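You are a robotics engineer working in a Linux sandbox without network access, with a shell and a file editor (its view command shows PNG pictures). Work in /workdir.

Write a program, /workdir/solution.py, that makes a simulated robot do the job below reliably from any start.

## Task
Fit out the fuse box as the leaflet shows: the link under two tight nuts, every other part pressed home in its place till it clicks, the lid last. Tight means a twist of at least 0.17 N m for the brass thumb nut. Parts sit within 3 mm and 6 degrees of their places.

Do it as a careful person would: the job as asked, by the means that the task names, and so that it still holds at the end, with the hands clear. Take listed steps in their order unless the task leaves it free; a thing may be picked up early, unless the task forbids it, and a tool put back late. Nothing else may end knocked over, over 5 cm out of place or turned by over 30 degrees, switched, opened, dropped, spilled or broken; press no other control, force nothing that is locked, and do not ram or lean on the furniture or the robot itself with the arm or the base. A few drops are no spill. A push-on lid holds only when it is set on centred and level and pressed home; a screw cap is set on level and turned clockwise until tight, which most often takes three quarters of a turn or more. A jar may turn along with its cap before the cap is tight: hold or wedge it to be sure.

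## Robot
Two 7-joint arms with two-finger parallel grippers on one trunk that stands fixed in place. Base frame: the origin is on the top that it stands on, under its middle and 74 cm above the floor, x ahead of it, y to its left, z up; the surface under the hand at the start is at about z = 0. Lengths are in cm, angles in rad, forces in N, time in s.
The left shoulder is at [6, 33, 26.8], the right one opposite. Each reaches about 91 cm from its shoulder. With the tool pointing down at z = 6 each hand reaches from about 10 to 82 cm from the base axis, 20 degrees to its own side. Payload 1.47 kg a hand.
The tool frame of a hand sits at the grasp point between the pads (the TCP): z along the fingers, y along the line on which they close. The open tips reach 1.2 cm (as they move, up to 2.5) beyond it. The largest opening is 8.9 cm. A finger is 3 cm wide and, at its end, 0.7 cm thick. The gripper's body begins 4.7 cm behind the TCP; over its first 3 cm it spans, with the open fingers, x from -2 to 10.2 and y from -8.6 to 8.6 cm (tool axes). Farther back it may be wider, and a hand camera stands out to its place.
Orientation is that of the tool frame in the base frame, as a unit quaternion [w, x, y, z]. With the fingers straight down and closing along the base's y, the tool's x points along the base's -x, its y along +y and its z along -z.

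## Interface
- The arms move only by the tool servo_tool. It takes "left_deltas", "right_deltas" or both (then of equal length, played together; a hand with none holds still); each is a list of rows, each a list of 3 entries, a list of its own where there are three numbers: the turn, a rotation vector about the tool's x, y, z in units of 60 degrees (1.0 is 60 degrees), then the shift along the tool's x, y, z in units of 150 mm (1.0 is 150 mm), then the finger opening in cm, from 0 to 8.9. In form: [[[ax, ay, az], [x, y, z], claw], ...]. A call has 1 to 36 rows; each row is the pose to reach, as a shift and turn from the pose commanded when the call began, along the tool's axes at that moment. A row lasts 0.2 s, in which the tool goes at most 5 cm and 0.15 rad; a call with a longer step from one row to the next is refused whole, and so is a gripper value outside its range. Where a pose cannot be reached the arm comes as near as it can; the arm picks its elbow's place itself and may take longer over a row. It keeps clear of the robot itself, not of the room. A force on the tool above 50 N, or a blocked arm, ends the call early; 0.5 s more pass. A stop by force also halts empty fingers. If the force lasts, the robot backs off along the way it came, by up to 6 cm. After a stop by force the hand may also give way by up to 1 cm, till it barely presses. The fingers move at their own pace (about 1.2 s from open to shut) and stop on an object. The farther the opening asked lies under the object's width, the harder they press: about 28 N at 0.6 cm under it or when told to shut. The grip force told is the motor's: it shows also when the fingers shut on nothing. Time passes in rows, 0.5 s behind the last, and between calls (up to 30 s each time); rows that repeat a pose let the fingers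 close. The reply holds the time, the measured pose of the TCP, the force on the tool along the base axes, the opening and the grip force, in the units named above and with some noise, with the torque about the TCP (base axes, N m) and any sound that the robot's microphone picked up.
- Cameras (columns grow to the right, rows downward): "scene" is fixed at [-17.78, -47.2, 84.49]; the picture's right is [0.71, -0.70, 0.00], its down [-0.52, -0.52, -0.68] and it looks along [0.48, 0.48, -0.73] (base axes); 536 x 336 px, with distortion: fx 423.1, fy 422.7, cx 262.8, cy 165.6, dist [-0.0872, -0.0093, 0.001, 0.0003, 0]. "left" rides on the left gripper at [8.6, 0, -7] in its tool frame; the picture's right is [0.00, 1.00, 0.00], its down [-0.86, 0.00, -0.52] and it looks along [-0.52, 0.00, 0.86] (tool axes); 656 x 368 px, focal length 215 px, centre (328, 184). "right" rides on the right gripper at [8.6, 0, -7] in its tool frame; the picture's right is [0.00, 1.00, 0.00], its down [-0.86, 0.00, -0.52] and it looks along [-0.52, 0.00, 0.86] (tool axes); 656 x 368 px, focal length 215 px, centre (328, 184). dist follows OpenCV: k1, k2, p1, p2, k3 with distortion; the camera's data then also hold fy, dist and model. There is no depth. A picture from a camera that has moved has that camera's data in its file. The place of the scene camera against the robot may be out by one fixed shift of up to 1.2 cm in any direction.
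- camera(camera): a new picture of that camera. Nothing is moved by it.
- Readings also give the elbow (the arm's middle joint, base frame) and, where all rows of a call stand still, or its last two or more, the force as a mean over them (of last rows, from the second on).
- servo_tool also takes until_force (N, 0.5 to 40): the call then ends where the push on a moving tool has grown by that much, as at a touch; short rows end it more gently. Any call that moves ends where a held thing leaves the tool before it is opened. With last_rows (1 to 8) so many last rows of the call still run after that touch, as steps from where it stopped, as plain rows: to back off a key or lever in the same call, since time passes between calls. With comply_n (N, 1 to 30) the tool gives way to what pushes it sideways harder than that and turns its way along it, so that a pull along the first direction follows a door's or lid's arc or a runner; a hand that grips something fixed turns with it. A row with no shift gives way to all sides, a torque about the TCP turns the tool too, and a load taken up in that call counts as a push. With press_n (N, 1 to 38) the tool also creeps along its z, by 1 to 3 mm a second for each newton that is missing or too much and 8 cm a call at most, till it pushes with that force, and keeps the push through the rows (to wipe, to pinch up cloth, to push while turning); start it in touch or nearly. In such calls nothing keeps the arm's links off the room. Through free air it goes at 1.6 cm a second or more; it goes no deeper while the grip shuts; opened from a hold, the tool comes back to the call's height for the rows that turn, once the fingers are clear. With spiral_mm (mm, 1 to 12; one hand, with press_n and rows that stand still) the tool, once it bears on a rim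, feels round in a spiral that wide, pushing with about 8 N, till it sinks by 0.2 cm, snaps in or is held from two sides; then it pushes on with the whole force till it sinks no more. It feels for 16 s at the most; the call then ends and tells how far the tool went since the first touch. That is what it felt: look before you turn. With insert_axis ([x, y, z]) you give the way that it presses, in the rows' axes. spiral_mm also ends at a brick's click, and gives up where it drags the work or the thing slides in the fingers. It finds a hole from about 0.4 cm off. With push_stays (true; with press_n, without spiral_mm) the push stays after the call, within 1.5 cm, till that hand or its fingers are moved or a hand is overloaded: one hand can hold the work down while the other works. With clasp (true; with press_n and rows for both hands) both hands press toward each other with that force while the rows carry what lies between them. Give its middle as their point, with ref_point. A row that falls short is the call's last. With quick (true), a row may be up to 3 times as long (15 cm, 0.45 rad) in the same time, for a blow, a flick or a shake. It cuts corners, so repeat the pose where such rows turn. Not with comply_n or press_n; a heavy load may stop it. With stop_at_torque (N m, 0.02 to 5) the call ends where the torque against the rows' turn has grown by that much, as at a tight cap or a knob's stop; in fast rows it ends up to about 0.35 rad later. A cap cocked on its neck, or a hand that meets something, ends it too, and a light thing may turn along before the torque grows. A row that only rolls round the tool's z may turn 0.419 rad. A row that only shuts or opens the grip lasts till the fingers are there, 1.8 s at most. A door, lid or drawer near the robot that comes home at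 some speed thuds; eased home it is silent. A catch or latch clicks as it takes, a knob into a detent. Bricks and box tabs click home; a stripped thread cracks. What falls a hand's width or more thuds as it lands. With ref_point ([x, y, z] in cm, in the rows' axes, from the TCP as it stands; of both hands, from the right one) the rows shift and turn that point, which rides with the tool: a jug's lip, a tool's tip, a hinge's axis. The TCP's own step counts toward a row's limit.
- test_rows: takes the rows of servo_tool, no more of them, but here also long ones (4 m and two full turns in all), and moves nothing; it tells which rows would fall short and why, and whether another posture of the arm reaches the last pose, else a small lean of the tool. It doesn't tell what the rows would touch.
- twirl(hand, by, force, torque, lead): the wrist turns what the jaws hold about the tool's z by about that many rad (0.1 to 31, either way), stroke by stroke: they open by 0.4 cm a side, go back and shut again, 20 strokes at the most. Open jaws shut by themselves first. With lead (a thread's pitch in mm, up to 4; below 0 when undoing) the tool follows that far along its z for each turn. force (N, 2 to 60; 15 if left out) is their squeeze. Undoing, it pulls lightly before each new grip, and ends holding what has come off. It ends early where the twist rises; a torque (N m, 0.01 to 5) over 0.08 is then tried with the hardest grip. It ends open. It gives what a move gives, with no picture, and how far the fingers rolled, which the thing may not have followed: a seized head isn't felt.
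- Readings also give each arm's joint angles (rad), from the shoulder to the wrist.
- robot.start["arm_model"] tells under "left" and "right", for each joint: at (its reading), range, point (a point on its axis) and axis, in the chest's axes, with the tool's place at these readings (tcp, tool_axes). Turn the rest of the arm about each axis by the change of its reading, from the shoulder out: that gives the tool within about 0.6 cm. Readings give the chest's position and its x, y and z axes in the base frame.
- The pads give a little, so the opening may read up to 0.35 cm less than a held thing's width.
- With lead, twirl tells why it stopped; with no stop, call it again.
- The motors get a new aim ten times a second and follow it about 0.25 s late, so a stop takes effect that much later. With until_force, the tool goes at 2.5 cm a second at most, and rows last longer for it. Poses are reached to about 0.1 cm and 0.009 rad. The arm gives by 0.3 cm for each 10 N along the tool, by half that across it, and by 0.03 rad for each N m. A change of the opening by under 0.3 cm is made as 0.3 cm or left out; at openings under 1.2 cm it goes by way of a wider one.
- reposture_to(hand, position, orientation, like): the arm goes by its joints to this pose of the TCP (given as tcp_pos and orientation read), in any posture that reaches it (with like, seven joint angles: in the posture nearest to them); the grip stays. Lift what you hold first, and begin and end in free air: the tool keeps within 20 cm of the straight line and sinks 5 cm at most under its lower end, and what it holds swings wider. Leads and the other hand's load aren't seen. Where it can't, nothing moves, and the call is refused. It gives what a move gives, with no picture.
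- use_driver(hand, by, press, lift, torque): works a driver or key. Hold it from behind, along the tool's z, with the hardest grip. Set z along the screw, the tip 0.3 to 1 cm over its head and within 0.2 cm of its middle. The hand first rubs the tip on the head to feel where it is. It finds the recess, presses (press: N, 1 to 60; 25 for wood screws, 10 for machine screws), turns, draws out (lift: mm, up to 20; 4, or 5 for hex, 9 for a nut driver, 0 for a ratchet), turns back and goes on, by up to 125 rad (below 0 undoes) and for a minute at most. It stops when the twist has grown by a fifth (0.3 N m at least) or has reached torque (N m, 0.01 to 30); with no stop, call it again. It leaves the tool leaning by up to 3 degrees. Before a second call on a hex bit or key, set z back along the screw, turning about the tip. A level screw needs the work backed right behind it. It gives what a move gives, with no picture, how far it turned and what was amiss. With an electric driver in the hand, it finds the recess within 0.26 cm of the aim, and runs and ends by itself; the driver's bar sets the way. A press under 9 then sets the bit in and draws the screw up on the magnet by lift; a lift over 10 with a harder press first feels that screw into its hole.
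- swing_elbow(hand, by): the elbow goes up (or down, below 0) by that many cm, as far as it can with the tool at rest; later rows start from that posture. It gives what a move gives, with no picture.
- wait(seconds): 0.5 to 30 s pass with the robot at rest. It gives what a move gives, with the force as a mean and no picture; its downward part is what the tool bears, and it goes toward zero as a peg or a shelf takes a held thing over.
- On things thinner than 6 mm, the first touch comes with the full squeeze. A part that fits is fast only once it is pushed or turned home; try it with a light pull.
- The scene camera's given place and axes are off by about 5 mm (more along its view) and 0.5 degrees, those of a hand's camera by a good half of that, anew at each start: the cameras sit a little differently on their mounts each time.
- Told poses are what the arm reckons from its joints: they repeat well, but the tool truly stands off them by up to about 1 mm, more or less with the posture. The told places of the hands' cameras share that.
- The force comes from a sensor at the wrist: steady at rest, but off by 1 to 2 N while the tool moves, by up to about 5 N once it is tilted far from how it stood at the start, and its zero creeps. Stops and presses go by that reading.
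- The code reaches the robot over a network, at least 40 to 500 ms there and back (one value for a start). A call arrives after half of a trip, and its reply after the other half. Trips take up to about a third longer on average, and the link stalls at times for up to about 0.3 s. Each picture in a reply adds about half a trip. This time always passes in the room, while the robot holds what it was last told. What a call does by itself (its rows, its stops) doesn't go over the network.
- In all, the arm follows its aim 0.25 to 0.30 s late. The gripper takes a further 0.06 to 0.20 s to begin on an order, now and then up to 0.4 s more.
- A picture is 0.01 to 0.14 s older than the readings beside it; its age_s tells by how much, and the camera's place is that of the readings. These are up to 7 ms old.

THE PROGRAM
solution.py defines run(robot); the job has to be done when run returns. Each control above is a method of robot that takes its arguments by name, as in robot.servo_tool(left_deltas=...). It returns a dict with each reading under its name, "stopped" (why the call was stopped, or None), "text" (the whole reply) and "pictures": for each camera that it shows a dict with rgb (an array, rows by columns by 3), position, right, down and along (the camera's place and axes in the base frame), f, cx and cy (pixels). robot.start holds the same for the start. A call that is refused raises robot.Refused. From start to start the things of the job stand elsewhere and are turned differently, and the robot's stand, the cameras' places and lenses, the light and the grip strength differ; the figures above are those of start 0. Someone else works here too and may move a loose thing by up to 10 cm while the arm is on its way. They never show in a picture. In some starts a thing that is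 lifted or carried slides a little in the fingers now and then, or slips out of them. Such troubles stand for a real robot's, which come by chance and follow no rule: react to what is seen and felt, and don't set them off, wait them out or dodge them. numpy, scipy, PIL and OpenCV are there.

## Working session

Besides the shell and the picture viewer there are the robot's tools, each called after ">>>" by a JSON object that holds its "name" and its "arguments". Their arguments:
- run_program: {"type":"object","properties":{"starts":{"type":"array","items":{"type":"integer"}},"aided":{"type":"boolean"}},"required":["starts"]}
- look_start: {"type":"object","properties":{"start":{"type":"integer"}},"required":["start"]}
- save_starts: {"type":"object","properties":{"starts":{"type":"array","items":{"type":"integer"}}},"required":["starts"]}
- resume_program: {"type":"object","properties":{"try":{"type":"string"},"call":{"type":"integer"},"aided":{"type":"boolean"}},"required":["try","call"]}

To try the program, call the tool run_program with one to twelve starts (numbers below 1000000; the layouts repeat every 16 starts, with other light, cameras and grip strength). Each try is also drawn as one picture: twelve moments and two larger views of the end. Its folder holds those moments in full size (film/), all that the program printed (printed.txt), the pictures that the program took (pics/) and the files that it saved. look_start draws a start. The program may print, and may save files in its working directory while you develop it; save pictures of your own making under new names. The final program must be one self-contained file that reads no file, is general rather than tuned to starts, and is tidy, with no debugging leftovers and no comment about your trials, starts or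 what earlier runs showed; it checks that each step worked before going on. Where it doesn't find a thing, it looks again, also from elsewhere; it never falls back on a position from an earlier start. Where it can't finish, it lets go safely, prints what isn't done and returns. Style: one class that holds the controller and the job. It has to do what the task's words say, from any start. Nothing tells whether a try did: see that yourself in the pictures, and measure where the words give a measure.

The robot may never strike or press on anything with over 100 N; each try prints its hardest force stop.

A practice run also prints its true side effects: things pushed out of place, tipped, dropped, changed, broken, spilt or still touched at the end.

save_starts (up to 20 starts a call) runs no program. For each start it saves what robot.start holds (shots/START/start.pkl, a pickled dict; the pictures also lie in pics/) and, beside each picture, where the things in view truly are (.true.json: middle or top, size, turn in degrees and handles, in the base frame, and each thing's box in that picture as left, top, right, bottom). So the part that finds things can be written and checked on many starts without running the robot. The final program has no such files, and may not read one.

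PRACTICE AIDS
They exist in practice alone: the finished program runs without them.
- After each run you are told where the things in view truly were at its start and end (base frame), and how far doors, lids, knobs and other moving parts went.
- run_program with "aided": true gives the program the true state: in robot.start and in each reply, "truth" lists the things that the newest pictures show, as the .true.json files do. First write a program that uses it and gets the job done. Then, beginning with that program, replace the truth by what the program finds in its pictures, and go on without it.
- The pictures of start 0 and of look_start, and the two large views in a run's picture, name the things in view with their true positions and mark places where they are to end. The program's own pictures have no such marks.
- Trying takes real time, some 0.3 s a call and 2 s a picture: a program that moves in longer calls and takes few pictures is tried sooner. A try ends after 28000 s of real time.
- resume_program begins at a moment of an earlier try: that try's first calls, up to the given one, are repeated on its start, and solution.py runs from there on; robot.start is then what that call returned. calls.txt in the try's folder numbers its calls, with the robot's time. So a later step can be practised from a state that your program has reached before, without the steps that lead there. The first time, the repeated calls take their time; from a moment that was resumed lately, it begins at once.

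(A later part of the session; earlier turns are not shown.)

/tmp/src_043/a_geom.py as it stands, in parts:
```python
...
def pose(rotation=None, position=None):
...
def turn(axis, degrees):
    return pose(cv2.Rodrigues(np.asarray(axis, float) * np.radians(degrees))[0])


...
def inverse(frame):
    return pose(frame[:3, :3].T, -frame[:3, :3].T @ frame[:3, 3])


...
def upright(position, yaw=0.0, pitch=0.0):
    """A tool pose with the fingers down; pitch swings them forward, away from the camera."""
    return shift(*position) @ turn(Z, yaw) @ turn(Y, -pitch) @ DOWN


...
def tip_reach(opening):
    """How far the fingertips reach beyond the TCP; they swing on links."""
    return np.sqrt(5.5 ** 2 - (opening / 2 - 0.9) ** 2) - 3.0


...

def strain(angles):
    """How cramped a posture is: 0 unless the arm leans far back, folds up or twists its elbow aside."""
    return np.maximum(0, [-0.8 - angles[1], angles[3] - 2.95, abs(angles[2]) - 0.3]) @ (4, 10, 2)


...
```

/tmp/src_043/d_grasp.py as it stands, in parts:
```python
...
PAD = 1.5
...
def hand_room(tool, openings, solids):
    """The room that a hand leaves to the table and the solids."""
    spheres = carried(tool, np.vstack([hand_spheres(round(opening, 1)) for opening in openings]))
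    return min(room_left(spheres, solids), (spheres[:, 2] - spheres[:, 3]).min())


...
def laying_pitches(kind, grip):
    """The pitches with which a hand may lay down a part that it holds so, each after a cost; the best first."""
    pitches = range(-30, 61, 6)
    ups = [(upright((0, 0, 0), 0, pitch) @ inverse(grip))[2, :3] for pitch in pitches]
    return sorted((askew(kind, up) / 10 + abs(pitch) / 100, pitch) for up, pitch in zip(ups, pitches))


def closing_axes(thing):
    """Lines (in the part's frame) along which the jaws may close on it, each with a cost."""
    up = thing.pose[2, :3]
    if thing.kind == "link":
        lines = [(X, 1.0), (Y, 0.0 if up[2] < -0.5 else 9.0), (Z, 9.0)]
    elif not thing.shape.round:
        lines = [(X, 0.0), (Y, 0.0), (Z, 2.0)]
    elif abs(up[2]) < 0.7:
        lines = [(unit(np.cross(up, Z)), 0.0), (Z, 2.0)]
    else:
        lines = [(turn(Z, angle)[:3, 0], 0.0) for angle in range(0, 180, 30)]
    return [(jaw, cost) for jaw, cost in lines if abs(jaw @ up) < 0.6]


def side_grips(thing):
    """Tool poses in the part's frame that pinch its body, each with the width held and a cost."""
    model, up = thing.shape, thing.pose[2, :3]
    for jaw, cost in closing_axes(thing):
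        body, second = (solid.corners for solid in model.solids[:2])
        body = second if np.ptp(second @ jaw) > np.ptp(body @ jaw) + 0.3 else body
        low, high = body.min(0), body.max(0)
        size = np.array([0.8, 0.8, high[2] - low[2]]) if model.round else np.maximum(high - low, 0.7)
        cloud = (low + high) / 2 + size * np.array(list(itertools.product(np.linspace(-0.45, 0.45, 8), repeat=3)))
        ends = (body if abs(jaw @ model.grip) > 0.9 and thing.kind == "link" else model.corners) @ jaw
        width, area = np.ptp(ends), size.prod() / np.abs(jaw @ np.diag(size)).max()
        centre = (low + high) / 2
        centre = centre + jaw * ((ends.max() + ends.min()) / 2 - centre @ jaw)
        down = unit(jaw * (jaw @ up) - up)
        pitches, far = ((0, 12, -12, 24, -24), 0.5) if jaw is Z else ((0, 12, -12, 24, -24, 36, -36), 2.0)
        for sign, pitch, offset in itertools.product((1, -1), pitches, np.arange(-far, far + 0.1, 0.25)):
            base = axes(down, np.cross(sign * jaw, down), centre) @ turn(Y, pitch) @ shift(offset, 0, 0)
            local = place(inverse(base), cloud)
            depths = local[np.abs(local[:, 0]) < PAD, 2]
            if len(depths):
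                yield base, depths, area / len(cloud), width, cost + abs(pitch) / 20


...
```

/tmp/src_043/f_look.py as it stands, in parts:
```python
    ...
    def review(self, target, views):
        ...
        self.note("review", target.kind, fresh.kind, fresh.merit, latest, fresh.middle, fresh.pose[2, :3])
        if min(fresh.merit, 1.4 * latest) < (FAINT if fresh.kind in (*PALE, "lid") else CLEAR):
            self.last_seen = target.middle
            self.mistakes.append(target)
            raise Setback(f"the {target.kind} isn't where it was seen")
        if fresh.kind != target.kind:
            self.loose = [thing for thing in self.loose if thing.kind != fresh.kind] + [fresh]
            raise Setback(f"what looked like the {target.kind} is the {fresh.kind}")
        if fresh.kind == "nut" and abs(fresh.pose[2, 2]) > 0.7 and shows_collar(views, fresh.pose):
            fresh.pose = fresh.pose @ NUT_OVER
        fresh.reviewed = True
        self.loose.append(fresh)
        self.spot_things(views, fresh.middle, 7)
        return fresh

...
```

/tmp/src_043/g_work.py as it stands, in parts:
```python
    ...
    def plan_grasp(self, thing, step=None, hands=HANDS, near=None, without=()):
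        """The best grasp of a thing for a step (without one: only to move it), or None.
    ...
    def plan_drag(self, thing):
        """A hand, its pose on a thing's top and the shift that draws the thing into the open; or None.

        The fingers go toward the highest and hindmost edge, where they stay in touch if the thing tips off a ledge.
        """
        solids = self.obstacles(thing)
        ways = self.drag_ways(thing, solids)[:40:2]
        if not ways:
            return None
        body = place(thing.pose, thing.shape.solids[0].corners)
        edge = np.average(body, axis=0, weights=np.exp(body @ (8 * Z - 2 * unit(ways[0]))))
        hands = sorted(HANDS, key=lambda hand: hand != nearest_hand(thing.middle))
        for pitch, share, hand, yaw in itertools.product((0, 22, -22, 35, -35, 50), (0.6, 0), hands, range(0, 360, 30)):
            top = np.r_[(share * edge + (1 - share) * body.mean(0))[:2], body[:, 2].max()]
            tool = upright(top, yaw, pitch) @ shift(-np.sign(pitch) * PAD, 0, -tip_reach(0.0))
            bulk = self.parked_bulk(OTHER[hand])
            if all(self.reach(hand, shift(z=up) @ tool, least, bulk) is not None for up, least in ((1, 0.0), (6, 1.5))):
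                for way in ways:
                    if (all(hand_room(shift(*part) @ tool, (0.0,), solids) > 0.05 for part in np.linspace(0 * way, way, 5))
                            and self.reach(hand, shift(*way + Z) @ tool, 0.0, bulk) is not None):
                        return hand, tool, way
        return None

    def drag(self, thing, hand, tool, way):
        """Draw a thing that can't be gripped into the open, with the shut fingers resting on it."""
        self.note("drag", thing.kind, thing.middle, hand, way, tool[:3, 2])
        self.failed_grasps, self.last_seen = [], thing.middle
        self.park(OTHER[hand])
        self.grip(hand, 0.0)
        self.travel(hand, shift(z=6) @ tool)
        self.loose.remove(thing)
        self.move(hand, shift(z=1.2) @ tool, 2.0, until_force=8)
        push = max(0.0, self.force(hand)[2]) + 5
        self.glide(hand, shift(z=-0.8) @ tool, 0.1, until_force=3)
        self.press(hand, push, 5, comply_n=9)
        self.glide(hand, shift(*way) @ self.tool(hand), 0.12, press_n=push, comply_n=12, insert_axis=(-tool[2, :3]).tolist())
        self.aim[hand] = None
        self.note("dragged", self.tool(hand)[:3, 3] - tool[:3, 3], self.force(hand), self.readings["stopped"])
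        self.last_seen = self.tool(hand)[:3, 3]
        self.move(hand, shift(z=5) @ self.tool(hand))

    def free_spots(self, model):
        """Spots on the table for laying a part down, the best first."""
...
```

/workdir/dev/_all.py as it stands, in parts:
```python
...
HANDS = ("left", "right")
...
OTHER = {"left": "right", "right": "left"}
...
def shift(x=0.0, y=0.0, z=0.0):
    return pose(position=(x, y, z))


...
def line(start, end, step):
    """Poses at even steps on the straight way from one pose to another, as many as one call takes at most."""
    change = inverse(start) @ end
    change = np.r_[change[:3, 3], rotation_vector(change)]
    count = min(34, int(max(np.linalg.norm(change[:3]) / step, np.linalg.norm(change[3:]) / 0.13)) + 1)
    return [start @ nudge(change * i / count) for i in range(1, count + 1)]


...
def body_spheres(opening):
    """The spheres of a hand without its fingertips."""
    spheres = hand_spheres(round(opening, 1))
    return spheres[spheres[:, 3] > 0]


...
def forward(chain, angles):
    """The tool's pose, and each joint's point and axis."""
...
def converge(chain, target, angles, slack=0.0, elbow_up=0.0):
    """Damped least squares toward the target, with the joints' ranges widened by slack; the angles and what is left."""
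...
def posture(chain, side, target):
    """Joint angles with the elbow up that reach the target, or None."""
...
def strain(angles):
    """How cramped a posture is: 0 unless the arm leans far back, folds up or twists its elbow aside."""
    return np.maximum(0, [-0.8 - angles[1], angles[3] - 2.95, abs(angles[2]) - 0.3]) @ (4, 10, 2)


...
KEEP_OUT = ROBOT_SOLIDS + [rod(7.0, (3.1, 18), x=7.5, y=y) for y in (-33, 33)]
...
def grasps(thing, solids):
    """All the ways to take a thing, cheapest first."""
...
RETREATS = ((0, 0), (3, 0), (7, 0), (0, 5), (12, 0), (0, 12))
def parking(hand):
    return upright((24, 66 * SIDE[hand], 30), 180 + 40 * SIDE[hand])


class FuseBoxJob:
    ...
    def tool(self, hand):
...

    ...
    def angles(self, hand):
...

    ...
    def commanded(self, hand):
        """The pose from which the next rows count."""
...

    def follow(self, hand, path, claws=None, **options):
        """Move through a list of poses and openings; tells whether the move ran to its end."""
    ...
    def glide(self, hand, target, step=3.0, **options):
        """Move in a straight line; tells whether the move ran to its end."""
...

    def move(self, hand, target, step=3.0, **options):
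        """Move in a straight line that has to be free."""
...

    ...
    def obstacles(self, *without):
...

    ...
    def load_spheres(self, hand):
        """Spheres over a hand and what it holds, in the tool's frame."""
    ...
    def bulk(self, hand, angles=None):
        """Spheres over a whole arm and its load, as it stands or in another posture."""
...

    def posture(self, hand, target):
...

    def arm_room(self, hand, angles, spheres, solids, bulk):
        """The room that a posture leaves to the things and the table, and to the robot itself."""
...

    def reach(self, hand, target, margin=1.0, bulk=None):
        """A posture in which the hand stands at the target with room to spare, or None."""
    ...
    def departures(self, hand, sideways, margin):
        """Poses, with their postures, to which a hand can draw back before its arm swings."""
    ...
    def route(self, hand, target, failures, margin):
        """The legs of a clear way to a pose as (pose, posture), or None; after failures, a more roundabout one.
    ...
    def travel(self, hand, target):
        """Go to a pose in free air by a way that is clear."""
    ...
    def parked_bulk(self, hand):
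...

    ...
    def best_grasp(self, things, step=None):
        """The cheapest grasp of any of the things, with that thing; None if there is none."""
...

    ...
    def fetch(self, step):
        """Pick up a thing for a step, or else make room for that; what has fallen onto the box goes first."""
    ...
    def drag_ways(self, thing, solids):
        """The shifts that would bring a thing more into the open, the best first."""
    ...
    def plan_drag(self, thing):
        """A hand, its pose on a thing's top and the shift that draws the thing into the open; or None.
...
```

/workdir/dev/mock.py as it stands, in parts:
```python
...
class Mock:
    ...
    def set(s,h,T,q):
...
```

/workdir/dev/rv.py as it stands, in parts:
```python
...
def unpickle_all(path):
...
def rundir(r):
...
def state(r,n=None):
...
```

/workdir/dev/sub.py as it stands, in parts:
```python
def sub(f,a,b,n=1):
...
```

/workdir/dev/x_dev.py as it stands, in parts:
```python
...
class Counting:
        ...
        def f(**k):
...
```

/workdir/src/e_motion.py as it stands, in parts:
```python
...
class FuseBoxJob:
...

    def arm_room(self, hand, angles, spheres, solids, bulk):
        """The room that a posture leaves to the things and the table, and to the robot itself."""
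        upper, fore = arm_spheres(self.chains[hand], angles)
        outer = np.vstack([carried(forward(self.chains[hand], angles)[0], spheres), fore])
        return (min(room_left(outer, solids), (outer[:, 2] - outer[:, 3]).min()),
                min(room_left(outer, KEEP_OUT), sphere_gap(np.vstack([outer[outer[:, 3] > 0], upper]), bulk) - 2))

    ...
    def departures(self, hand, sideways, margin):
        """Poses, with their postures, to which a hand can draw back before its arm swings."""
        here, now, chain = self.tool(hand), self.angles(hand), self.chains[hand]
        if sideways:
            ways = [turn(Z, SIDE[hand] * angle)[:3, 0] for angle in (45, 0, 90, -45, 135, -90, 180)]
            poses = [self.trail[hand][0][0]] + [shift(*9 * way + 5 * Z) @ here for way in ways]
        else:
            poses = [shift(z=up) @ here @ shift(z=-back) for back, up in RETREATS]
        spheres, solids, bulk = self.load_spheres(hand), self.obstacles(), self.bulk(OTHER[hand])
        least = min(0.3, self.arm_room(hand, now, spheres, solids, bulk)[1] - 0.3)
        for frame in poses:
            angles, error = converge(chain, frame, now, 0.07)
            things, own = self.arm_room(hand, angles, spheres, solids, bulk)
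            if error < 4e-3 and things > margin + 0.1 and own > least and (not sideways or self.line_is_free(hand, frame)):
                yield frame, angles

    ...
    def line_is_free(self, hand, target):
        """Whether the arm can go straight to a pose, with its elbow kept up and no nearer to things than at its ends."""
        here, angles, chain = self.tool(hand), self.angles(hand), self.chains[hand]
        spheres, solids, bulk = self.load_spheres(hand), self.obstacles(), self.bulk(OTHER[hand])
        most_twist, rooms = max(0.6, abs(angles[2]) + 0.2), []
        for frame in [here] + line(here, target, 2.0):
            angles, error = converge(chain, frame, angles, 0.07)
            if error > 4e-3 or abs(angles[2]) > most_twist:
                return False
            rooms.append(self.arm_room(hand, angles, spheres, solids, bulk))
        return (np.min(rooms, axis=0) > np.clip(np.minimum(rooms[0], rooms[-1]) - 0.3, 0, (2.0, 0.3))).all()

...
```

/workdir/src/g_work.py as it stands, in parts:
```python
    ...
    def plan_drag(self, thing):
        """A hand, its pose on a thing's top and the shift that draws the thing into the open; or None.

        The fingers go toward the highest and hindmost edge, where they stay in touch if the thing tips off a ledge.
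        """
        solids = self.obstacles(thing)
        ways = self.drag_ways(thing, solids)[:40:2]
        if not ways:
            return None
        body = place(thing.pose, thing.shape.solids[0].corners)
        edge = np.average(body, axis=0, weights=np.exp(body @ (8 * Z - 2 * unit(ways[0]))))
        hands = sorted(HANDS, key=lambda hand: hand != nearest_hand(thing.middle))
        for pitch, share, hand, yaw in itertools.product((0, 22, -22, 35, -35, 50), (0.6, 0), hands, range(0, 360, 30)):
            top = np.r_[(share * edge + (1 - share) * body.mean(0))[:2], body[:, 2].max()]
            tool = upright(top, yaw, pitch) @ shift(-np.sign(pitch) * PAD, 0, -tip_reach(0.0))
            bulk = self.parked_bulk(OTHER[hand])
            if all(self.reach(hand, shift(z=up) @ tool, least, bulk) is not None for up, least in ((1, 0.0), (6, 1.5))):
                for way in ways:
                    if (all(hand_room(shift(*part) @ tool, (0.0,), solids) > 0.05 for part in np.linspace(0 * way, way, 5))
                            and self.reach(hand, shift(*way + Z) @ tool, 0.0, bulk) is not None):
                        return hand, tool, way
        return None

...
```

```bash
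cd /workdir; ./mk >/dev/null; cat dev/mock.py; cat > /tmp/c1.py <<'E'
from rv import *
from mock import *
np.set_printoptions(precision=2,suppress=True,linewidth=200)
C=unpickle_all(rundir('044_start97')+'/calls.pkl')
for n,c,k,r,aim,b in C[36:54]:
    if c!='camera': print(n,c,k.get('hand') or list(k)[0],r['left_tcp_pos'],r['left_joint angles'],r['right_tcp_pos'],r['stopped'])
E
./py /tmp/c1.py
```

```text
from lib import *
class Mock:
    """kinematics only"""
    class Refused(Exception): pass
    def __init__(s,n):
        s.start=pickle.load(open(f'/workdir/shots/{n}/start.pkl','rb')); s.r=dict(s.start); s.r['stopped']=None
        s.ch={h:arm_chain(s.start['arm_model'][h],np.array(s.start['chest position'])) for h in HANDS}; s.log=[]
    def T(s,h):
        w,x,y,z=s.r[h+'_orientation']; return pose(Rotation.from_quat([x,y,z,w]).as_matrix(),s.r[h+'_tcp_pos'])
    def set(s,h,T,q):
        x,y,z,w=Rotation.from_matrix(T[:3,:3]).as_quat(); s.r=dict(s.r); s.r.update({h+'_orientation':[w,x,y,z],h+'_tcp_pos':T[:3,3].tolist(),h+'_joint angles':list(q)})
    def reposture_to(s,hand,position,orientation,like):
        w,x,y,z=orientation; s.set(hand,pose(Rotation.from_quat([x,y,z,w]).as_matrix(),position),like); s.log.append('swing'); return s.r
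    def servo_tool(s,**k):
        for h in HANDS:
            if h+'_deltas' in k:
                T0=s.T(h); q=np.array(s.r[h+'_joint angles']); c=s.ch[h]
                for a,b,cl in k[h+'_deltas']:
                    T=T0@nudge([*np.array(b)*15,*np.array(a)*np.radians(60)]); q,e=converge(c,T,q,0.08)
                if e>5e-3: print('MOCK short',h,e)
                s.set(h,T,q); s.r[h+'_gripper_width']=cl
        s.log.append('glide'); return s.r
def truth(n):
    T={}
    for f in glob.glob(f'/workdir/shots/{n}/pics/*.true.json'):
        d=json.load(open(f)); d=d if isinstance(d,list) else d.get('things',d)
        for t in d: T[(t['name'],tuple(t['centre']))]=t
    return list(T.values())
Mock.swing_elbow=lambda s,hand,by: s.r
38 reposture_to right [23.98, 66.03, 30.0] [-1.077, -0.347, 0.003, 2.182, 0.003, 1.309, -0.375] [37.44, -4.89, 20.86] None
40 reposture_to right [24.01, 66.01, 29.98] [-1.077, -0.347, 0.003, 2.182, 0.003, 1.309, -0.375] [18.91, -3.54, 20.85] None
42 reposture_to right [24.0, 66.01, 29.99] [-1.077, -0.347, 0.003, 2.182, 0.003, 1.311, -0.375] [11.89, -3.58, 20.87] None
44 reposture_to right [24.0, 66.02, 29.99] [-1.077, -0.347, 0.003, 2.182, 0.003, 1.309, -0.375] [22.06, 20.97, 25.89] None
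46 reposture_to right [24.01, 66.01, 29.98] [-1.077, -0.347, 0.003, 2.182, 0.003, 1.309, -0.375] [31.88, -24.07, 28.05] None
47 reposture_to right [24.02, 66.0, 29.99] [-1.077, -0.347, 0.003, 2.182, 0.003, 1.309, -0.375] [23.81, -66.08, 29.96] None
48 reposture_to left [31.96, 23.97, 27.96] [0.328, -0.714, 0.007, 2.499, 0.002, 1.356, -0.454] [23.89, -65.96, 30.05] None
49 reposture_to left [29.07, -29.97, 25.86] [1.223, 0.824, 0.01, 0.75, -0.031, 1.562, 1.229] [23.89, -65.97, 30.05] None
51 servo_tool left_deltas [29.1, -30.06, 25.81] [1.223, 0.831, 0.01, 0.74, -0.031, 1.566, 1.229] [23.9, -65.96, 30.05] None
52 servo_tool left_deltas [29.1, -30.06, 25.81] [1.223, 0.831, 0.01, 0.74, -0.031, 1.566, 1.229] [23.9, -65.96, 30.05] None
53 servo_tool left_deltas [29.1, -30.06, 25.81] [1.223, 0.831, 0.01, 0.74, -0.031, 1.566, 1.229] [23.9, -65.96, 30.05] None
54 servo_tool right_deltas [29.1, -30.06, 25.81] [1.223, 0.831, 0.01, 0.74, -0.031, 1.566, 1.229] [24.03, -66.06, 29.93] None
```

```bash
cd /workdir; W=210 ./lg 044 99 50 520 | grep -v "stroke\|wiggle\|lower" | head -70
```

```text
[53 t95] spotted 20 missing 0
[53 t95] survey [35.06 13.03 0.03] missing []
[62 t142] review link link 0.31 0.34 [14.61 21.29 0.8 ] [-0. 0. -1.]
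[62 t142] grasp link right set 3.40 2.90 [15.29 21.14 3.3 ] [-0.4 0.08 -0.91]
[75 t162] held link 50.86 14.26 [0.24 0.74] [0.17 0.04 0.26] [0. 3.37 0. ] ('err', [0.06, -0.02, -0.01], 2)
[92 t191] review nut nut 0.30 0.34 [32.63 33.03 0.76] [-0. 0. -1.]
[92 t191] grasp nut left set 0.25 3.44 [32.63 33.03 3.11] [ 0. 0. -1.]
[169 t452] top -0.03
[172 t458] SETBACK the nut lies where it can't be got at
[195 t507] spotted [('nut', [14.2, 29.7, 0.8], np.float64(0.28))] missing 0
[195 t507] SETBACK the nut lies where it can't be got at
[219 t553] spotted [('nut', [14.3, 29.7, 0.8], np.float64(0.23))] missing 0
[220 t557] SETBACK the nut lies where it can't be got at
[239 t598] spotted [('nut', [14.2, 29.8, 0.8], np.float64(0.28))] missing 0
[239 t598] SETBACK the nut lies where it can't be got at
[262 t642] spotted [('nut', [14.3, 29.7, 0.8], np.float64(0.23))] missing 0
[263 t648] SETBACK the nut lies where it can't be got at
[289 t709] spotted [('nut', [14.3, 29.7, 0.8], np.float64(0.24))] missing 0
[289 t709] SETBACK the nut lies where it can't be got at
[309 t751] spotted [('nut', [14.3, 29.7, 0.8], np.float64(0.24))] missing 0
[310 t755] SETBACK the nut lies where it can't be got at
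[332 t802] spotted [('nut', [14.2, 29.7, 0.8], np.float64(0.28))] missing 0
[332 t802] SETBACK the nut lies where it can't be got at
[357 t851] spotted [('nut', [14.3, 29.7, 0.8], np.float64(0.23))] missing 0
[358 t855] SETBACK the nut lies where it can't be got at
[378 t894] spotted [('nut', [14.2, 29.7, 0.8], np.float64(0.28))] missing 0
[378 t894] SETBACK the nut lies where it can't be got at
[398 t931] spotted [('nut', [14.3, 29.7, 0.8], np.float64(0.22))] missing 0
[399 t936] SETBACK the nut lies where it can't be got at
[424 t987] spotted [('nut', [14.3, 29.7, 0.8], np.float64(0.28))] missing 0
[424 t987] SETBACK the nut lies where it can't be got at
[450 t1035] spotted [('nut', [14.3, 29.7, 0.8], np.float64(0.23))] missing 0
[454 t1042] review nut nut 0.19 0.19 [14.49 29.65 0.76] [-0. -0. -1.]
[454 t1042] grasp nut left move 26.37 3.44 [15.69 29.36 3.07] [-0.57 0.14 -0.81]
[463 t1061] aside nut [17.3 -4.94 1.39] [-0.5 0. -0.87] [ 0.27 23.98]
[475 t1082] review nut nut 0.07 -0.00 [16.29 -3.46 0.9 ] [ 0.23 0.86 -0.46]
[475 t1082] SETBACK the nut isn't where it was seen
[486 t1106] spotted [('nut', [15.3, 0.2, 0.8], np.float64(0.27))] missing 0
[495 t1121] review nut nut 0.31 0.27 [15.29 0.15 0.76] [ 0. -0. -1.]
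[495 t1121] grasp nut left set 0.63 3.44 [15.29 0.15 3.11] [ 0. 0. -1.]
```

```bash
cd /workdir; cat > /tmp/c2.py <<'E'
from rv import *
from mock import *
np.set_printoptions(precision=2,suppress=True,linewidth=200)
C=unpickle_all(rundir('044_start97')+'/calls.pkl')
j=state('044_start97'); r=[c for c in C if c[0]==54][0][3]
j.robot.r.update(r); j.readings=j.robot.r
h='left'; print(j.trail[h])
sp,so,bu=j.load_spheres(h),j.obstacles(),j.bulk('right')
print('now',j.arm_room(h,j.angles(h),sp,so,bu))
for m in (3,1.2):
  for side in (False,True):
    print(m,side,[(f[:3,3],np.round(j.arm_room(h,a,sp,so,bu),1)) for f,a in j.departures(h,side,m)])
for T,a in j.trail[h]:
    P=np.linspace(j.angles(h),a,8); print(T[:3,3],np.transpose([j.arm_room(h,q,sp,so,bu) for q in P]))
print(j.route(h,parking(h),0,3.0))
step=j.todo[0]; th=[t for t in j.loose if t.kind=='link']; g,t=j.best_grasp(th,step); print(g.hand,g.cost,g.tool)
import traceback
try: j.fetch(step)
except Exception: traceback.print_exc()
E
./py /tmp/c2.py
```

```text
[(array([[  1.  ,  -0.  ,   0.02,  29.06],
       [ -0.  ,  -1.  ,  -0.  , -30.01],
       [  0.02,   0.  ,  -1.  ,  25.86],
       [  0.  ,   0.  ,   0.  ,   1.  ]]), array([ 1.23,  0.82, -0.  ,  0.75, -0.02,  1.56,  1.23])), (array([[ 0.71, -0.71,  0.  , 31.91],
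       [-0.71, -0.71,  0.  , 23.97],
       [-0.  , -0.  , -1.  , 27.96],
       [ 0.  ,  0.  ,  0.  ,  1.  ]]), array([ 0.33, -0.71,  0.01,  2.5 ,  0.  ,  1.36, -0.45])), (array([[ 0.71, -0.71, -0.  , 32.  ],
       [-0.71, -0.71,  0.  , 24.  ],
       [-0.  ,  0.  , -1.  , 28.  ],
       [ 0.  ,  0.  ,  0.  ,  1.  ]]), array([ 0.33, -0.71,  0.  ,  2.5 ,  0.  ,  1.36, -0.45])), (array([[ 0.76,  0.64,  0.  , 23.97],
       [ 0.64, -0.76, -0.  , 66.  ],
       [-0.  ,  0.  , -1.  , 29.99],
       [ 0.  ,  0.  ,  0.  ,  1.  ]]), array([-1.08, -0.35,  0.  ,  2.18,  0.  ,  1.31, -0.38])), (array([[ 0.77,  0.64, -0.  , 24.  ],
       [ 0.64, -0.77, -0.  , 66.  ],
       [-0.  ,  0.  , -1.  , 33.  ],
       [ 0.  ,  0.  ,  0.  ,  1.  ]]), array([-1.07, -0.35,  0.  ,  2.1 ,  0.  ,  1.39, -0.37])), (array([[ 0.92, -0.  ,  0.39, 20.18],
       [ 0.  , -1.  , -0.  ,  8.19],
       [ 0.39,  0.  , -0.92, 21.93],
       [ 0.  ,  0.  ,  0.  ,  1.  ]]), array([ 1.26, -0.78,  0.06,  2.77, -0.39,  1.07,  1.48]))]
now (np.float64(17.465668330413834), np.float64(3.2632466274013687))
3 False []
3 True []
1.2 False []
1.2 True []
[ 29.06 -30.01  25.86] [[17.47 17.48 17.5  17.51 17.53 17.54 17.56 17.57]
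 [ 3.26  3.26  3.26  3.25  3.25  3.25  3.25  3.24]]
[31.91 23.97 27.96] [[17.47 14.58 12.96 12.46 12.9  15.15 17.33 18.93]
 [ 3.26 10.22 10.9   9.47 12.93 15.25 15.78 15.61]]
[32. 24. 28.] [[17.47 14.58 12.95 12.42 12.85 15.1  17.29 18.92]
 [ 3.26 10.21 10.89  9.48 12.95 15.29 15.87 15.59]]
[23.97 66.   29.99] [[17.47  4.32 -4.31 -7.99 -4.64  4.42 17.09 20.91]
 [ 3.26 16.2  19.92 19.42 25.1  29.02 26.54 22.38]]
[24. 66. 33.] [[17.47  4.6  -4.17 -7.81 -4.47  4.54 17.13 23.92]
 [ 3.26 16.17 19.86 19.35 25.06 28.96 26.42 23.1 ]]
[20.18  8.19 21.93] [[17.47 20.55 22.72 23.67 23.21 21.26 17.62 12.92]
 [ 3.26  2.69  2.93  3.34  4.12  2.65  2.78  3.42]]
None
left 7.633804501563781 [[ 0.27 -0.95 -0.12  4.2 ]
 [-0.87 -0.3   0.39 18.93]
 [-0.41  0.   -0.91  3.3 ]
 [ 0.    0.    0.    1.  ]]Traceback (most recent call last):
  File "/tmp/c2.py", line 18, in <module>
    try: j.fetch(step)
         ~~~~~~~^^^^^^
  File "/workdir/dev/_all.py", line 1757, in fetch
    return self.pick(grasp, thing, step)
           ~~~~~~~~~^^^^^^^^^^^^^^^^^^^^
  File "/workdir/dev/_all.py", line 1786, in pick
    views = views[-2:] + [self.picture(hand)]
                          ~~~~~~~~~~~~^^^^^^
  File "/workdir/dev/_all.py", line 1282, in picture
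    picture = self.robot.camera(camera=hand)["pictures"][hand]
              ^^^^^^^^^^^^^^^^^
AttributeError: 'Mock' object has no attribute 'camera'
```

```bash
cd /workdir; cat > /tmp/c3.py <<'E'
from rv import *
from mock import *
np.set_printoptions(precision=2,suppress=True,linewidth=200)
j=state('044_start99',171)
for h in HANDS: j.robot.set(h,parking(h),j.posture(h,parking(h)))
j.readings=j.robot.r
t=[t for t in j.loose if t.kind=='nut'][0]; print(t.pose)
print([(o.kind,o.middle) for o in j.loose if np.linalg.norm(o.middle-t.middle)<14])
so=j.obstacles(t); G=grasps(t,so+KEEP_OUT); print(len(G))
for g in G[::max(1,len(G)//30)]:
    o=[]
    for h in HANDS:
        for back in (0,7):
            a=j.posture(h,g.tool@shift(z=-back))
            o.append(None if a is None else np.r_[j.arm_room(h,a,body_spheres(g.opening),so,j.parked_bulk(OTHER[h])),strain(a)])
    print(g.use,round(g.cost,1),g.tool[:3,2],g.tool[:3,0],*o)
print(len(j.drag_ways(t,so)),j.drag_ways(t,so)[:3],j.plan_drag(t))
E
./py /tmp/c3.py; ls -d runs/*_start{3,19,35,51,67,83}; for r in runs/*_start{51,67}; do grep -h "grasp nut\|drag" $r/log.txt | cut -c1-150; done
```

```text
[[ 0.13 -0.99 -0.   14.23]
 [-0.99 -0.13 -0.   29.74]
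 [ 0.    0.   -1.    1.51]
 [ 0.    0.    0.    1.  ]]
[('yellow fuse', array([21.67, 25.58,  0.43])), ('nut', array([14.23, 29.74,  0.76]))]
2
move 13.0 [-0.54  0.23 -0.81] [ 0.75 -0.31 -0.59] [-0.93  1.54  0.29] [3.22 5.58 0.  ] [-0.93  1.54  0.  ] [3.22 2.49 0.  ]
move 13.9 [-0.54  0.23 -0.81] [ 0.75 -0.31 -0.59] [-0.85  1.34  0.36] [3.36 5.38 0.  ] [-0.85  1.34  0.  ] [3.36 2.25 0.  ]
143 [array([7., 0., 0.]), array([6.5, 0. , 0. ]), array([ 3.5 , -6.06,  0.  ])] None
runs/009_start3
runs/010_start3
runs/012_start3
runs/028_start51
runs/031_start67
[93 t231] grasp nut left set 0.26 3.44 [32.62 32.99  3.11] [-0. -0. -1.]
[173 t513] grasp nut left move 9.02 3.42 [14.78 29.67  3.02] [-0.58  0.08 -0.81]
[182 t542] grasp nut left move 9.64 3.44 [14.64 29.33  3.02] [-0.41  0.42 -0.81]
[190 t569] grasp nut left move 10.57 3.42 [15.05 30.    3.02] [-0.56 -0.18 -0.81]
[199 t601] grasp nut left move 11.93 3.44 [14.4  29.19  3.02] [-0.16  0.57 -0.81]
[207 t637] grasp nut right move 11.68 3.42 [15.07 29.22  3.02] [-0.47  0.35 -0.81]
[216 t667] grasp nut right move 13.03 3.42 [15.11 29.85  3.02] [-0.59 -0.06 -0.81]
[225 t699] grasp nut left move 11.12 3.42 [14.81 29.79  3.02] [-0.59 -0.02 -0.81]
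[233 t728] grasp nut left move 11.51 3.44 [14.75 29.41  3.02] [-0.49  0.33 -0.81]
[243 t762] grasp nut left move 12.71 3.42 [14.63 28.93  3.02] [-0.26  0.53 -0.81]
[252 t797] grasp nut left move 15.48 3.42 [15.08 29.94  3.02] [-0.57 -0.14 -0.81]
[261 t836] grasp nut right move 12.79 3.44 [15.22 29.59  3.02] [-0.58  0.1  -0.81]
[273 t877] grasp nut left move 15.33 3.42 [14.29 29.48  3.02] [-0.19  0.56 -0.81]
[283 t934] grasp nut left move 15.76 3.42 [14.44 29.84  3.02] [-0.52 -0.27 -0.81]
[289 t969] grasp nut right move 16.94 3.44 [14.88 29.04  3.02] [-0.41  0.43 -0.81]
[305 t1031] grasp nut left move 17.02 3.44 [14.74 29.61  3.02] [-0.57  0.13 -0.81]
[315 t1073] grasp nut right move 17.66 3.44 [14.59 29.63  3.02] [-0.56  0.17 -0.81]
[328 t1115] grasp nut left move 17.92 3.42 [14.94 29.2   3.02] [-0.48  0.34 -0.81]
[342 t1171] grasp nut right move 20.83 3.42 [14.88 29.11  3.02] [-0.4   0.43 -0.81]
[353 t1219] grasp nut left move 16.72 3.42 [14.92 30.22  3.02] [-0.48 -0.33 -0.81]
[365 t1280] grasp nut left move 18.73 3.44 [14.77 29.81  3.02] [-0.58 -0.07 -0.81]
[86 t200] grasp nut left set 0.26 3.44 [32.62 33.    3.11] [-0.  0. -1.]
[200 t576] grasp nut left move 15.13 3.42 [15.88 29.59  3.02] [-0.58  0.08 -0.81]
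[220 t619] grasp nut right set 0.57 3.44 [17.92 -4.87  3.11] [ 0.  0. -1.]
[774 t1862] drag green fuse [25.31  6.66  0.9 ] left [-3.5  0.   0. ] [ 0.  0. -1.]
[782 t1883] dragged [-3.5   0.08 -0.95] [ 0.4  0.2 -0.9] Nonels: cannot access 'runs/*_start19': No such file or directory
ls: cannot access 'runs/*_start35': No such file or directory
ls: cannot access 'runs/*_start83': No such file or directory
```

```bash
cd /workdir; cat > /tmp/c2.py <<'E'
from rv import *
from mock import *
np.set_printoptions(precision=3,suppress=True,linewidth=200)
C=unpickle_all(rundir('044_start97')+'/calls.pkl')
j=state('044_start97'); r=[c for c in C if c[0]==54][0][3]
j.robot.r.update(r); j.readings=j.robot.r
h='left'; c=j.chains[h]; print(c.low,c.high); print(forward(c,j.angles(h))[0][:3,3],j.tool(h)[:3,3])
for back,up in RETREATS: print(converge(c,shift(z=up)@j.tool(h)@shift(z=-back),j.angles(h),0.07))
E
./py /tmp/c2.py; cat dev/stress.py
```

```text
[-2.974 -1.945 -2.974  0.028 -2.974 -1.578 -2.974] [2.974 1.979 2.974 3.079 2.974 3.027 2.974]
[ 29.177 -30.031  25.786] [ 29.054 -30.062  25.807]
(array([ 1.225,  0.831,  0.01 ,  0.739, -0.032,  1.567,  1.23 ]), np.float64(0.004517684056878304))
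(array([ 1.233,  1.022, -0.014,  0.306, -0.012,  1.807,  1.221]), np.float64(0.0077280082094750655))
(array([ 1.241,  0.71 , -0.021,  0.782, -0.009,  1.642,  1.222]), np.float64(0.06792349704046921))
(array([ 1.237,  0.909, -0.027,  0.466, -0.002,  1.762,  1.217]), np.float64(0.08228135987075355))
(array([ 1.241,  0.669, -0.017,  0.74 , -0.012,  1.724,  1.223]), np.float64(0.14981698189916307))
(array([ 1.237,  0.669, -0.017,  0.74 , -0.012,  1.724,  1.218]), np.float64(0.15129136958587777))
# ./py dev/stress.py FIRST COUNT [v] : random drop spots, kinematics only
from rv import *
from mock import Mock
np.set_printoptions(precision=1,suppress=True,linewidth=200)
RUNS=['038_start80','038_start81','038_start82','038_start84','038_start89','038_start91','032_start65','032_start74','032_start75']
V=len(sys.argv)>3
def trial(seed):
    rng=np.random.default_rng(seed)
    r=RUNS[seed%len(RUNS)]; j=state(r,int(rng.choice([100,350,600,900]))); j.mistakes=[]; j.failed_grasps=[]; j.last_seen=None; j.held=dict.fromkeys(HANDS); j.aim=dict.fromkeys(HANDS); j.bias={h:np.eye(4) for h in HANDS}
    M=j.robot; log=[]; j.note=lambda *a: (log.append(a), V and print('   ',*a))
    j.claw={h:8.9 for h in HANDS}
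    steps=[s for s in j.todo if s.kind!='lid']; step=steps[0] if rng.random()<0.5 else steps[rng.integers(len(steps))]
    j.loose=[t for t in j.loose if t.kind!=step.kind]; model=SHAPES[step.kind]
    while True:
        p=np.array([rng.uniform(-2,66),rng.uniform(-55,55)+j.box[1,3]*0.5,0])
        R=rests(model); F=levelled(model,shift(*p)@turn(Z,rng.uniform(0,360))@R[rng.integers(len(R)-(0 if step.kind in STANDING else 9))]@shift(*-model.middle))
        if step.kind not in STANDING and F[2,2]<-0.7: continue
        if clearance(place(F,model.faces[:,:3]),j.obstacles()+ROBOT_SOLIDS).min()>0.02: break
    T=Thing(step.kind,F); j.loose.append(T); gone=[]
    j.picture=lambda h: SimpleNamespace()
    def review(t,views): t.reviewed=True; return t
    j.review=review; j.measure_held=lambda *a:0
    def search(kind,n):
        j.last_seen=None
        if not any(t.kind==kind for t in j.loose): T.reviewed=False; j.loose.append(T)
    j.search=search
    plain=j.drag
    def drag(t,hand,tool,way): plain(t,hand,tool,way); t.pose=shift(*way)@t.pose; t.reviewed=False; j.loose.append(t)
    j.drag=drag
    take=j.take
    def take2(hand,thing,grip,width,use): j.grip(hand,width); j.held[hand]=Held(thing.kind,inverse(grip),width,use)
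    j.take=take2
    def done(hand,step): j.hover_over(hand,step,3.0); j.let_go(hand,0.7,4)
    j.plug_in=j.lay_link=done
    def screw(hand,step): done(hand,step); j.threaded[step]=hand
    j.screw_on=screw; j.tighten=lambda *a:0
    for h in HANDS: j.try_to(j.park,h)
    t0=time.time(); j.setbacks=0; ok=False; p0=T.middle
    for _ in range(16):
        if j.try_to(j.advance,step): ok=True; break
        if j.setbacks>3: break
    n=j.setbacks
    for h in HANDS: j.try_to(j.park,h)
    acts=[a[0]+(':'+a[3] if a[0]=='grasp' else '') for a in log if a[0] in('grasp','drag')]; sb=sorted({str(a[1])[-70:] for a in log if a[0]=='SETBACK'})
    print(seed,'ok  ' if ok and all(j.is_parked(h) for h in HANDS) else 'FAIL',step.kind,p0,'box',j.box[:2,3],'up',T.pose[2,:3],' '.join(acts),j.setbacks,sb,round(time.time()-t0),flush=True)
for seed in range(int(sys.argv[1]),int(sys.argv[1])+int(sys.argv[2])): trial(seed)
```

```bash
cd /workdir; cat > /tmp/e1.py <<'E'
import sys; sys.path.insert(0,'/workdir/dev')
from sub import *
sub('a_geom.py' if 'def strain' in open('/workdir/src/a_geom.py').read() else 'b_models.py','''    """How cramped a posture is: 0 unless the arm leans far back, folds up or twists its elbow aside."""
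    return np.maximum(0, [-0.8 - angles[1], angles[3] - 2.95, abs(angles[2]) - 0.3]) @ (4, 10, 2)''','''    """How awkward a posture is: 0 unless the arm leans far back, folds up, stretches or twists its elbow aside."""
    return np.maximum(0, [-0.8 - angles[1], angles[3] - 2.95, 1.0 - angles[3], abs(angles[2]) - 0.3]) @ (4, 10, 5, 2)''')
sub('e_motion.py','''    def arm_room(self''','''    def present_chain(self, hand):
        """An arm's joints, corrected so that they give the tool's present pose exactly."""
        chain = self.chains[hand]
        error = inverse(forward(chain, self.angles(hand))[0]) @ self.tool(hand)
        return SimpleNamespace(**{**vars(chain), "tool": chain.tool @ error})

    def arm_room(self''')
sub('e_motion.py','here, now, chain = self.tool(hand), self.angles(hand), self.chains[hand]','here, now, chain = self.tool(hand), self.angles(hand), self.present_chain(hand)')
sub('e_motion.py','here, angles, chain = self.tool(hand), self.angles(hand), self.chains[hand]','here, angles, chain = self.tool(hand), self.angles(hand), self.present_chain(hand)')
sub('d_grasp.py','for angle in range(0, 180, 30)]','for angle in range(0, 180, 15)]')
sub('g_work.py','''        for pitch, share, hand, yaw in itertools.product((0, 22, -22, 35, -35, 50), (0.6, 0), hands, range(0, 360, 30)):
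            top = np.r_[(share * edge + (1 - share) * body.mean(0))[:2], body[:, 2].max()]
            tool = upright(top, yaw, pitch) @ shift(-np.sign(pitch) * PAD, 0, -tip_reach(0.0))
''','''        slants = [(pitch, 0) for pitch in (0, 22, -22, 35, -35, 50)] + [(0, lean) for lean in (22, -22, 35, -35)]
        for (pitch, lean), share, hand, yaw in itertools.product(slants, (0.6, 0), hands, range(0, 360, 30)):
            top = np.r_[(share * edge + (1 - share) * body.mean(0))[:2], body[:, 2].max()]
            tool = upright(top, yaw, pitch) @ turn(X, lean) @ shift(-np.sign(pitch) * PAD, np.sign(lean) * -0.7, -tip_reach(0.0))
''')
E
python3 /tmp/e1.py; ./mk; cat > /tmp/c3.py <<'E'
from rv import *
from mock import *
np.set_printoptions(precision=2,suppress=True,linewidth=200)
for lean in (22,-22):
    T=upright((0,0,0),0,0)@turn(X,lean)@shift(0,np.sign(lean)*-0.7,-tip_reach(0.)); print(lean,hand_room(shift(z=5)@T,(0.,),[])-5)
j=state('044_start99',171)
for h in HANDS: j.robot.set(h,parking(h),j.posture(h,parking(h)))
j.readings=j.robot.r
t=[t for t in j.loose if t.kind=='nut'][0]; P=t.pose.copy(); rng=np.random.default_rng(0)
for i in range(6):
    t.pose=shift(*rng.normal(0,0.08,2))@P@turn(Z,rng.uniform(0,360)); t0=time.time()
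    g=j.plan_grasp(t,j.todo[0]); t1=time.time(); d=j.plan_drag(t)
    print(t.middle,g and (g.hand,round(g.cost,1),g.tool[:3,2],g.tool[:3,0]),round(t1-t0,1),d and (d[0],d[1][:3,2],d[1][:3,0],d[2]),round(time.time()-t1,1))
C=unpickle_all(rundir('044_start97')+'/calls.pkl')
j=state('044_start97'); r=[c for c in C if c[0]==54][0][3]
j.robot.r.update(r); j.readings=j.robot.r
print([l[0][:3,3] for l in j.route('left',parking('left'),0,3.0)], len(list(j.departures('left',True,3.0))))
E
./py /tmp/c3.py
```

```text
2274 solution.py
22 0.0
-22 0.0
[14.24 29.73  0.76] None 0.6 None 4.6
[14.24 29.7   0.76] None 0.6 None 4.6
[14.34 29.82  0.76] ('left', np.float64(15.1), array([-0.46,  0.36, -0.81]), array([ 0.63, -0.5 , -0.59])) 0.6 None 4.3
[14.13 29.7   0.76] None 0.5 None 4.1
[14.05 29.73  0.76] None 0.5 None 4.3
[14.17 29.7   0.76] ('left', np.float64(15.2), array([-0.47,  0.36, -0.81]), array([ 0.64, -0.49, -0.59])) 0.5 None 4.3
[array([ 29.05, -30.06,  25.81]), array([32., 24., 28.]), array([24., 66., 30.])] 3
```

```bash
cd /workdir; cat > /tmp/c1.py <<'E'
from rv import *
from mock import *
np.set_printoptions(precision=2,suppress=True,linewidth=200)
C=unpickle_all(rundir('044_start99')+'/calls.pkl')
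for n,c,k,r,aim,b in C[450:466]:
    if c!='camera':
        w,x,y,z=r['left_orientation']; R=Rotation.from_quat([x,y,z,w]).as_matrix()
        print(n,c,k.get('hand') or list(k),r['left_tcp_pos'],'z',R[:,2],'x',R[:,0],r['left_gripper_width'],r['left_wrist_force'],r['stopped'])
E
./py /tmp/c1.py; W=200 ./lg 044 99 450 470
```

```text
451 servo_tool ['left_deltas'] [12.53, 57.04, 16.98] z [ 0.28  0.   -0.96] x [ 0.96 -0.    0.28] 3.4 [1.4, 1.0, -0.1] None
452 reposture_to left [21.49, 27.89, 11.13] z [-0.57  0.15 -0.81] x [ 0.79 -0.2  -0.59] 3.4 [1.2, 1.2, 0.0] None
453 servo_tool ['left_deltas'] [19.77, 28.37, 8.78] z [-0.57  0.15 -0.81] x [ 0.79 -0.2  -0.59] 3.4 [1.4, 0.8, 0.0] None
455 servo_tool ['left_deltas'] [19.77, 28.39, 8.74] z [-0.57  0.14 -0.81] x [ 0.79 -0.19 -0.59] 3.4 [1.4, 0.9, -0.1] None
456 servo_tool ['left_deltas', 'until_force'] [17.58, 28.98, 5.69] z [-0.57  0.14 -0.81] x [ 0.79 -0.19 -0.59] 3.4 [1.3, 0.8, 0.0] None
457 servo_tool ['left_deltas', 'until_force'] [15.7, 29.35, 3.09] z [-0.57  0.14 -0.81] x [ 0.79 -0.19 -0.59] 3.4 [1.3, 0.7, 0.1] None
458 servo_tool ['left_deltas'] [15.77, 29.38, 3.11] z [-0.57  0.14 -0.81] x [ 0.79 -0.19 -0.59] 2.2 [1.3, 0.8, 0.3] None
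459 servo_tool ['left_deltas'] [15.75, 29.36, 3.41] z [-0.57  0.14 -0.81] x [ 0.79 -0.19 -0.59] 2.2 [1.3, 0.7, -0.5] None
460 servo_tool ['left_deltas'] [19.67, 28.36, 9.12] z [-0.57  0.14 -0.81] x [ 0.79 -0.19 -0.59] 2.2 [1.2, 1.0, -0.5] None
461 reposture_to left [19.32, -4.97, 10.06] z [-0.5   0.   -0.86] x [-0.86  0.    0.5 ] 2.2 [1.3, 0.8, -0.3] None
462 servo_tool ['left_deltas'] [19.28, -4.91, 4.3] z [-0.5   0.   -0.87] x [-0.87  0.    0.5 ] 2.2 [1.2, 1.0, -0.5] None
463 servo_tool ['left_deltas', 'until_force'] [19.28, -4.94, 3.67] z [-0.5   0.   -0.87] x [-0.87  0.    0.5 ] 2.2 [1.5, 0.9, 0.5] stopped in row 5 (left hand): the force on the tool changed by as much as was asked; the commanded pose now lies on the row's line, as far along as the tool got
464 servo_tool ['left_deltas'] [19.27, -4.95, 3.67] z [-0.5   0.   -0.87] x [-0.87  0.    0.5 ] 3.4 [1.3, 0.8, 0.2] None
465 servo_tool ['left_deltas'] [22.27, -5.05, 8.85] z [-0.5   0.   -0.87] x [-0.87  0.    0.5 ] 3.4 [1.2, 0.8, -0.1] None
466 reposture_to left [46.41, 30.5, 19.68] z [-0.16 -0.23 -0.96] x [ 0.31 -0.93  0.17] 3.4 [1.2, 0.7, 0.0] None
[450 t1035] spotted [('nut', [14.3, 29.7, 0.8], np.float64(0.23))] missing 0
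[454 t1042] review nut nut 0.19 0.19 [14.49 29.65 0.76] [-0. -0. -1.]
[454 t1042] grasp nut left move 26.37 3.44 [15.69 29.36 3.07] [-0.57 0.14 -0.81]
[463 t1061] aside nut [17.3 -4.94 1.39] [-0.5 0. -0.87] [ 0.27 23.98]
```

```bash
cd /workdir; cat > /tmp/e1.py <<'E'
import sys; sys.path.insert(0,'/workdir/dev')
from sub import *
sub('d_grasp.py','pitches = range(-30, 61, 6)','pitches = range(-54, 43, 6)')
sub('d_grasp.py','((0, 12, -12, 24, -24, 36, -36), 2.0)','((0, 12, -12, 24, -24, 36, -36, 48, 54), 2.0)')
sub('d_grasp.py','width, cost + abs(pitch) / 20','width, cost + abs(pitch) / 20 + 3 * (pitch > 36)')
sub('f_look.py','abs(fresh.pose[2, 2]) > 0.7 and shows_collar','abs(fresh.pose[2, 2]) > 0.7 and len(views) > 1 and shows_collar')
sub('g_work.py','''            if all(self.reach(hand, shift(z=up) @ tool, least, bulk) is not None for up, least in ((1, 0.0), (6, 1.5))):''','''            if all(self.reach(hand, tool @ shift(z=-back), least, bulk) is not None
                   for back, least in ((1.2, 0.0), (7, 1.5))):''')
sub('g_work.py','''        self.travel(hand, shift(z=6) @ tool)
        self.loose.remove(thing)
        self.move(hand, shift(z=1.2) @ tool, 2.0, until_force=8)''','''        self.travel(hand, tool @ shift(z=-7))
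        self.loose.remove(thing)
        self.move(hand, tool @ shift(z=-1.2), 2.0, until_force=8)''')
sub('g_work.py','''self.glide(hand, shift(z=-0.8) @ tool, 0.1, until_force=3)''','''self.follow(hand, line(self.commanded(hand), shift(z=0.3) @ tool, 0.2) + line(shift(z=0.3) @ tool, shift(z=-0.8) @ tool, 0.1),
                    until_force=3)''')
sub('g_work.py','''self.move(hand, shift(z=5) @ self.tool(hand))

    def free_spots''','''self.glide(hand, shift(z=2) @ self.tool(hand) @ shift(z=-4))

    def free_spots''')
E
python3 /tmp/e1.py; ./mk; ./py /tmp/c3.py; W=220 ./lg 044 99 1085 1125
```

```text
2276 solution.py
22 0.0
-22 0.0
[14.24 29.73  0.76] None 0.8 None 4.7
[14.24 29.7   0.76] None 0.7 ('left', array([-0.5 ,  0.29, -0.82]), array([ 0.71, -0.41, -0.57]), array([-0., -7.,  0.])) 1.6
[14.34 29.82  0.76] ('left', np.float64(15.1), array([-0.46,  0.36, -0.81]), array([ 0.63, -0.5 , -0.59])) 0.7 ('left', array([-0.5 ,  0.29, -0.82]), array([ 0.71, -0.41, -0.57]), array([-0., -7.,  0.])) 1.5
[14.13 29.7   0.76] None 0.8 ('left', array([-0.5 ,  0.29, -0.82]), array([ 0.71, -0.41, -0.57]), array([-0., -7.,  0.])) 1.9
[14.05 29.73  0.76] None 0.8 ('left', array([-0.5 ,  0.29, -0.82]), array([ 0.71, -0.41, -0.57]), array([-0., -7.,  0.])) 1.8
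[14.17 29.7   0.76] ('left', np.float64(15.2), array([-0.47,  0.36, -0.81]), array([ 0.64, -0.49, -0.59])) 0.7 ('left', array([-0.5 ,  0.29, -0.82]), array([ 0.71, -0.41, -0.57]), array([-0., -7.,  0.])) 1.5
[array([ 29.05, -30.06,  25.81]), array([32., 24., 28.]), array([24., 66., 30.])] 3
[1092 t2242] review green fuse green fuse 0.37 0.39 [25.41 6.71 0.98] [-0.4 0.91 -0.11]
[1092 t2242] drag green fuse [25.41 6.71 0.98] left [-3.38 0.91 0. ] [ 0. 0. -1.]
[1100 t2266] dragged [-3.12 0.76 -1.23] [2.9 1.6 6.6] None
[1101 t2267] SETBACK the left hand falls short of its place
[1110 t2289] spotted [('green fuse', [22.5, 7.2, 0.4], np.float64(0.37))] missing 0
[1121 t2314] review green fuse green fuse 0.31 0.28 [22.57 7.16 0.43] [ 0. 1. -0.]
[1121 t2314] grasp green fuse left pass 1.67 4.04 [22.59 8.04 2.6 ] [-0. 0. -1.]
```

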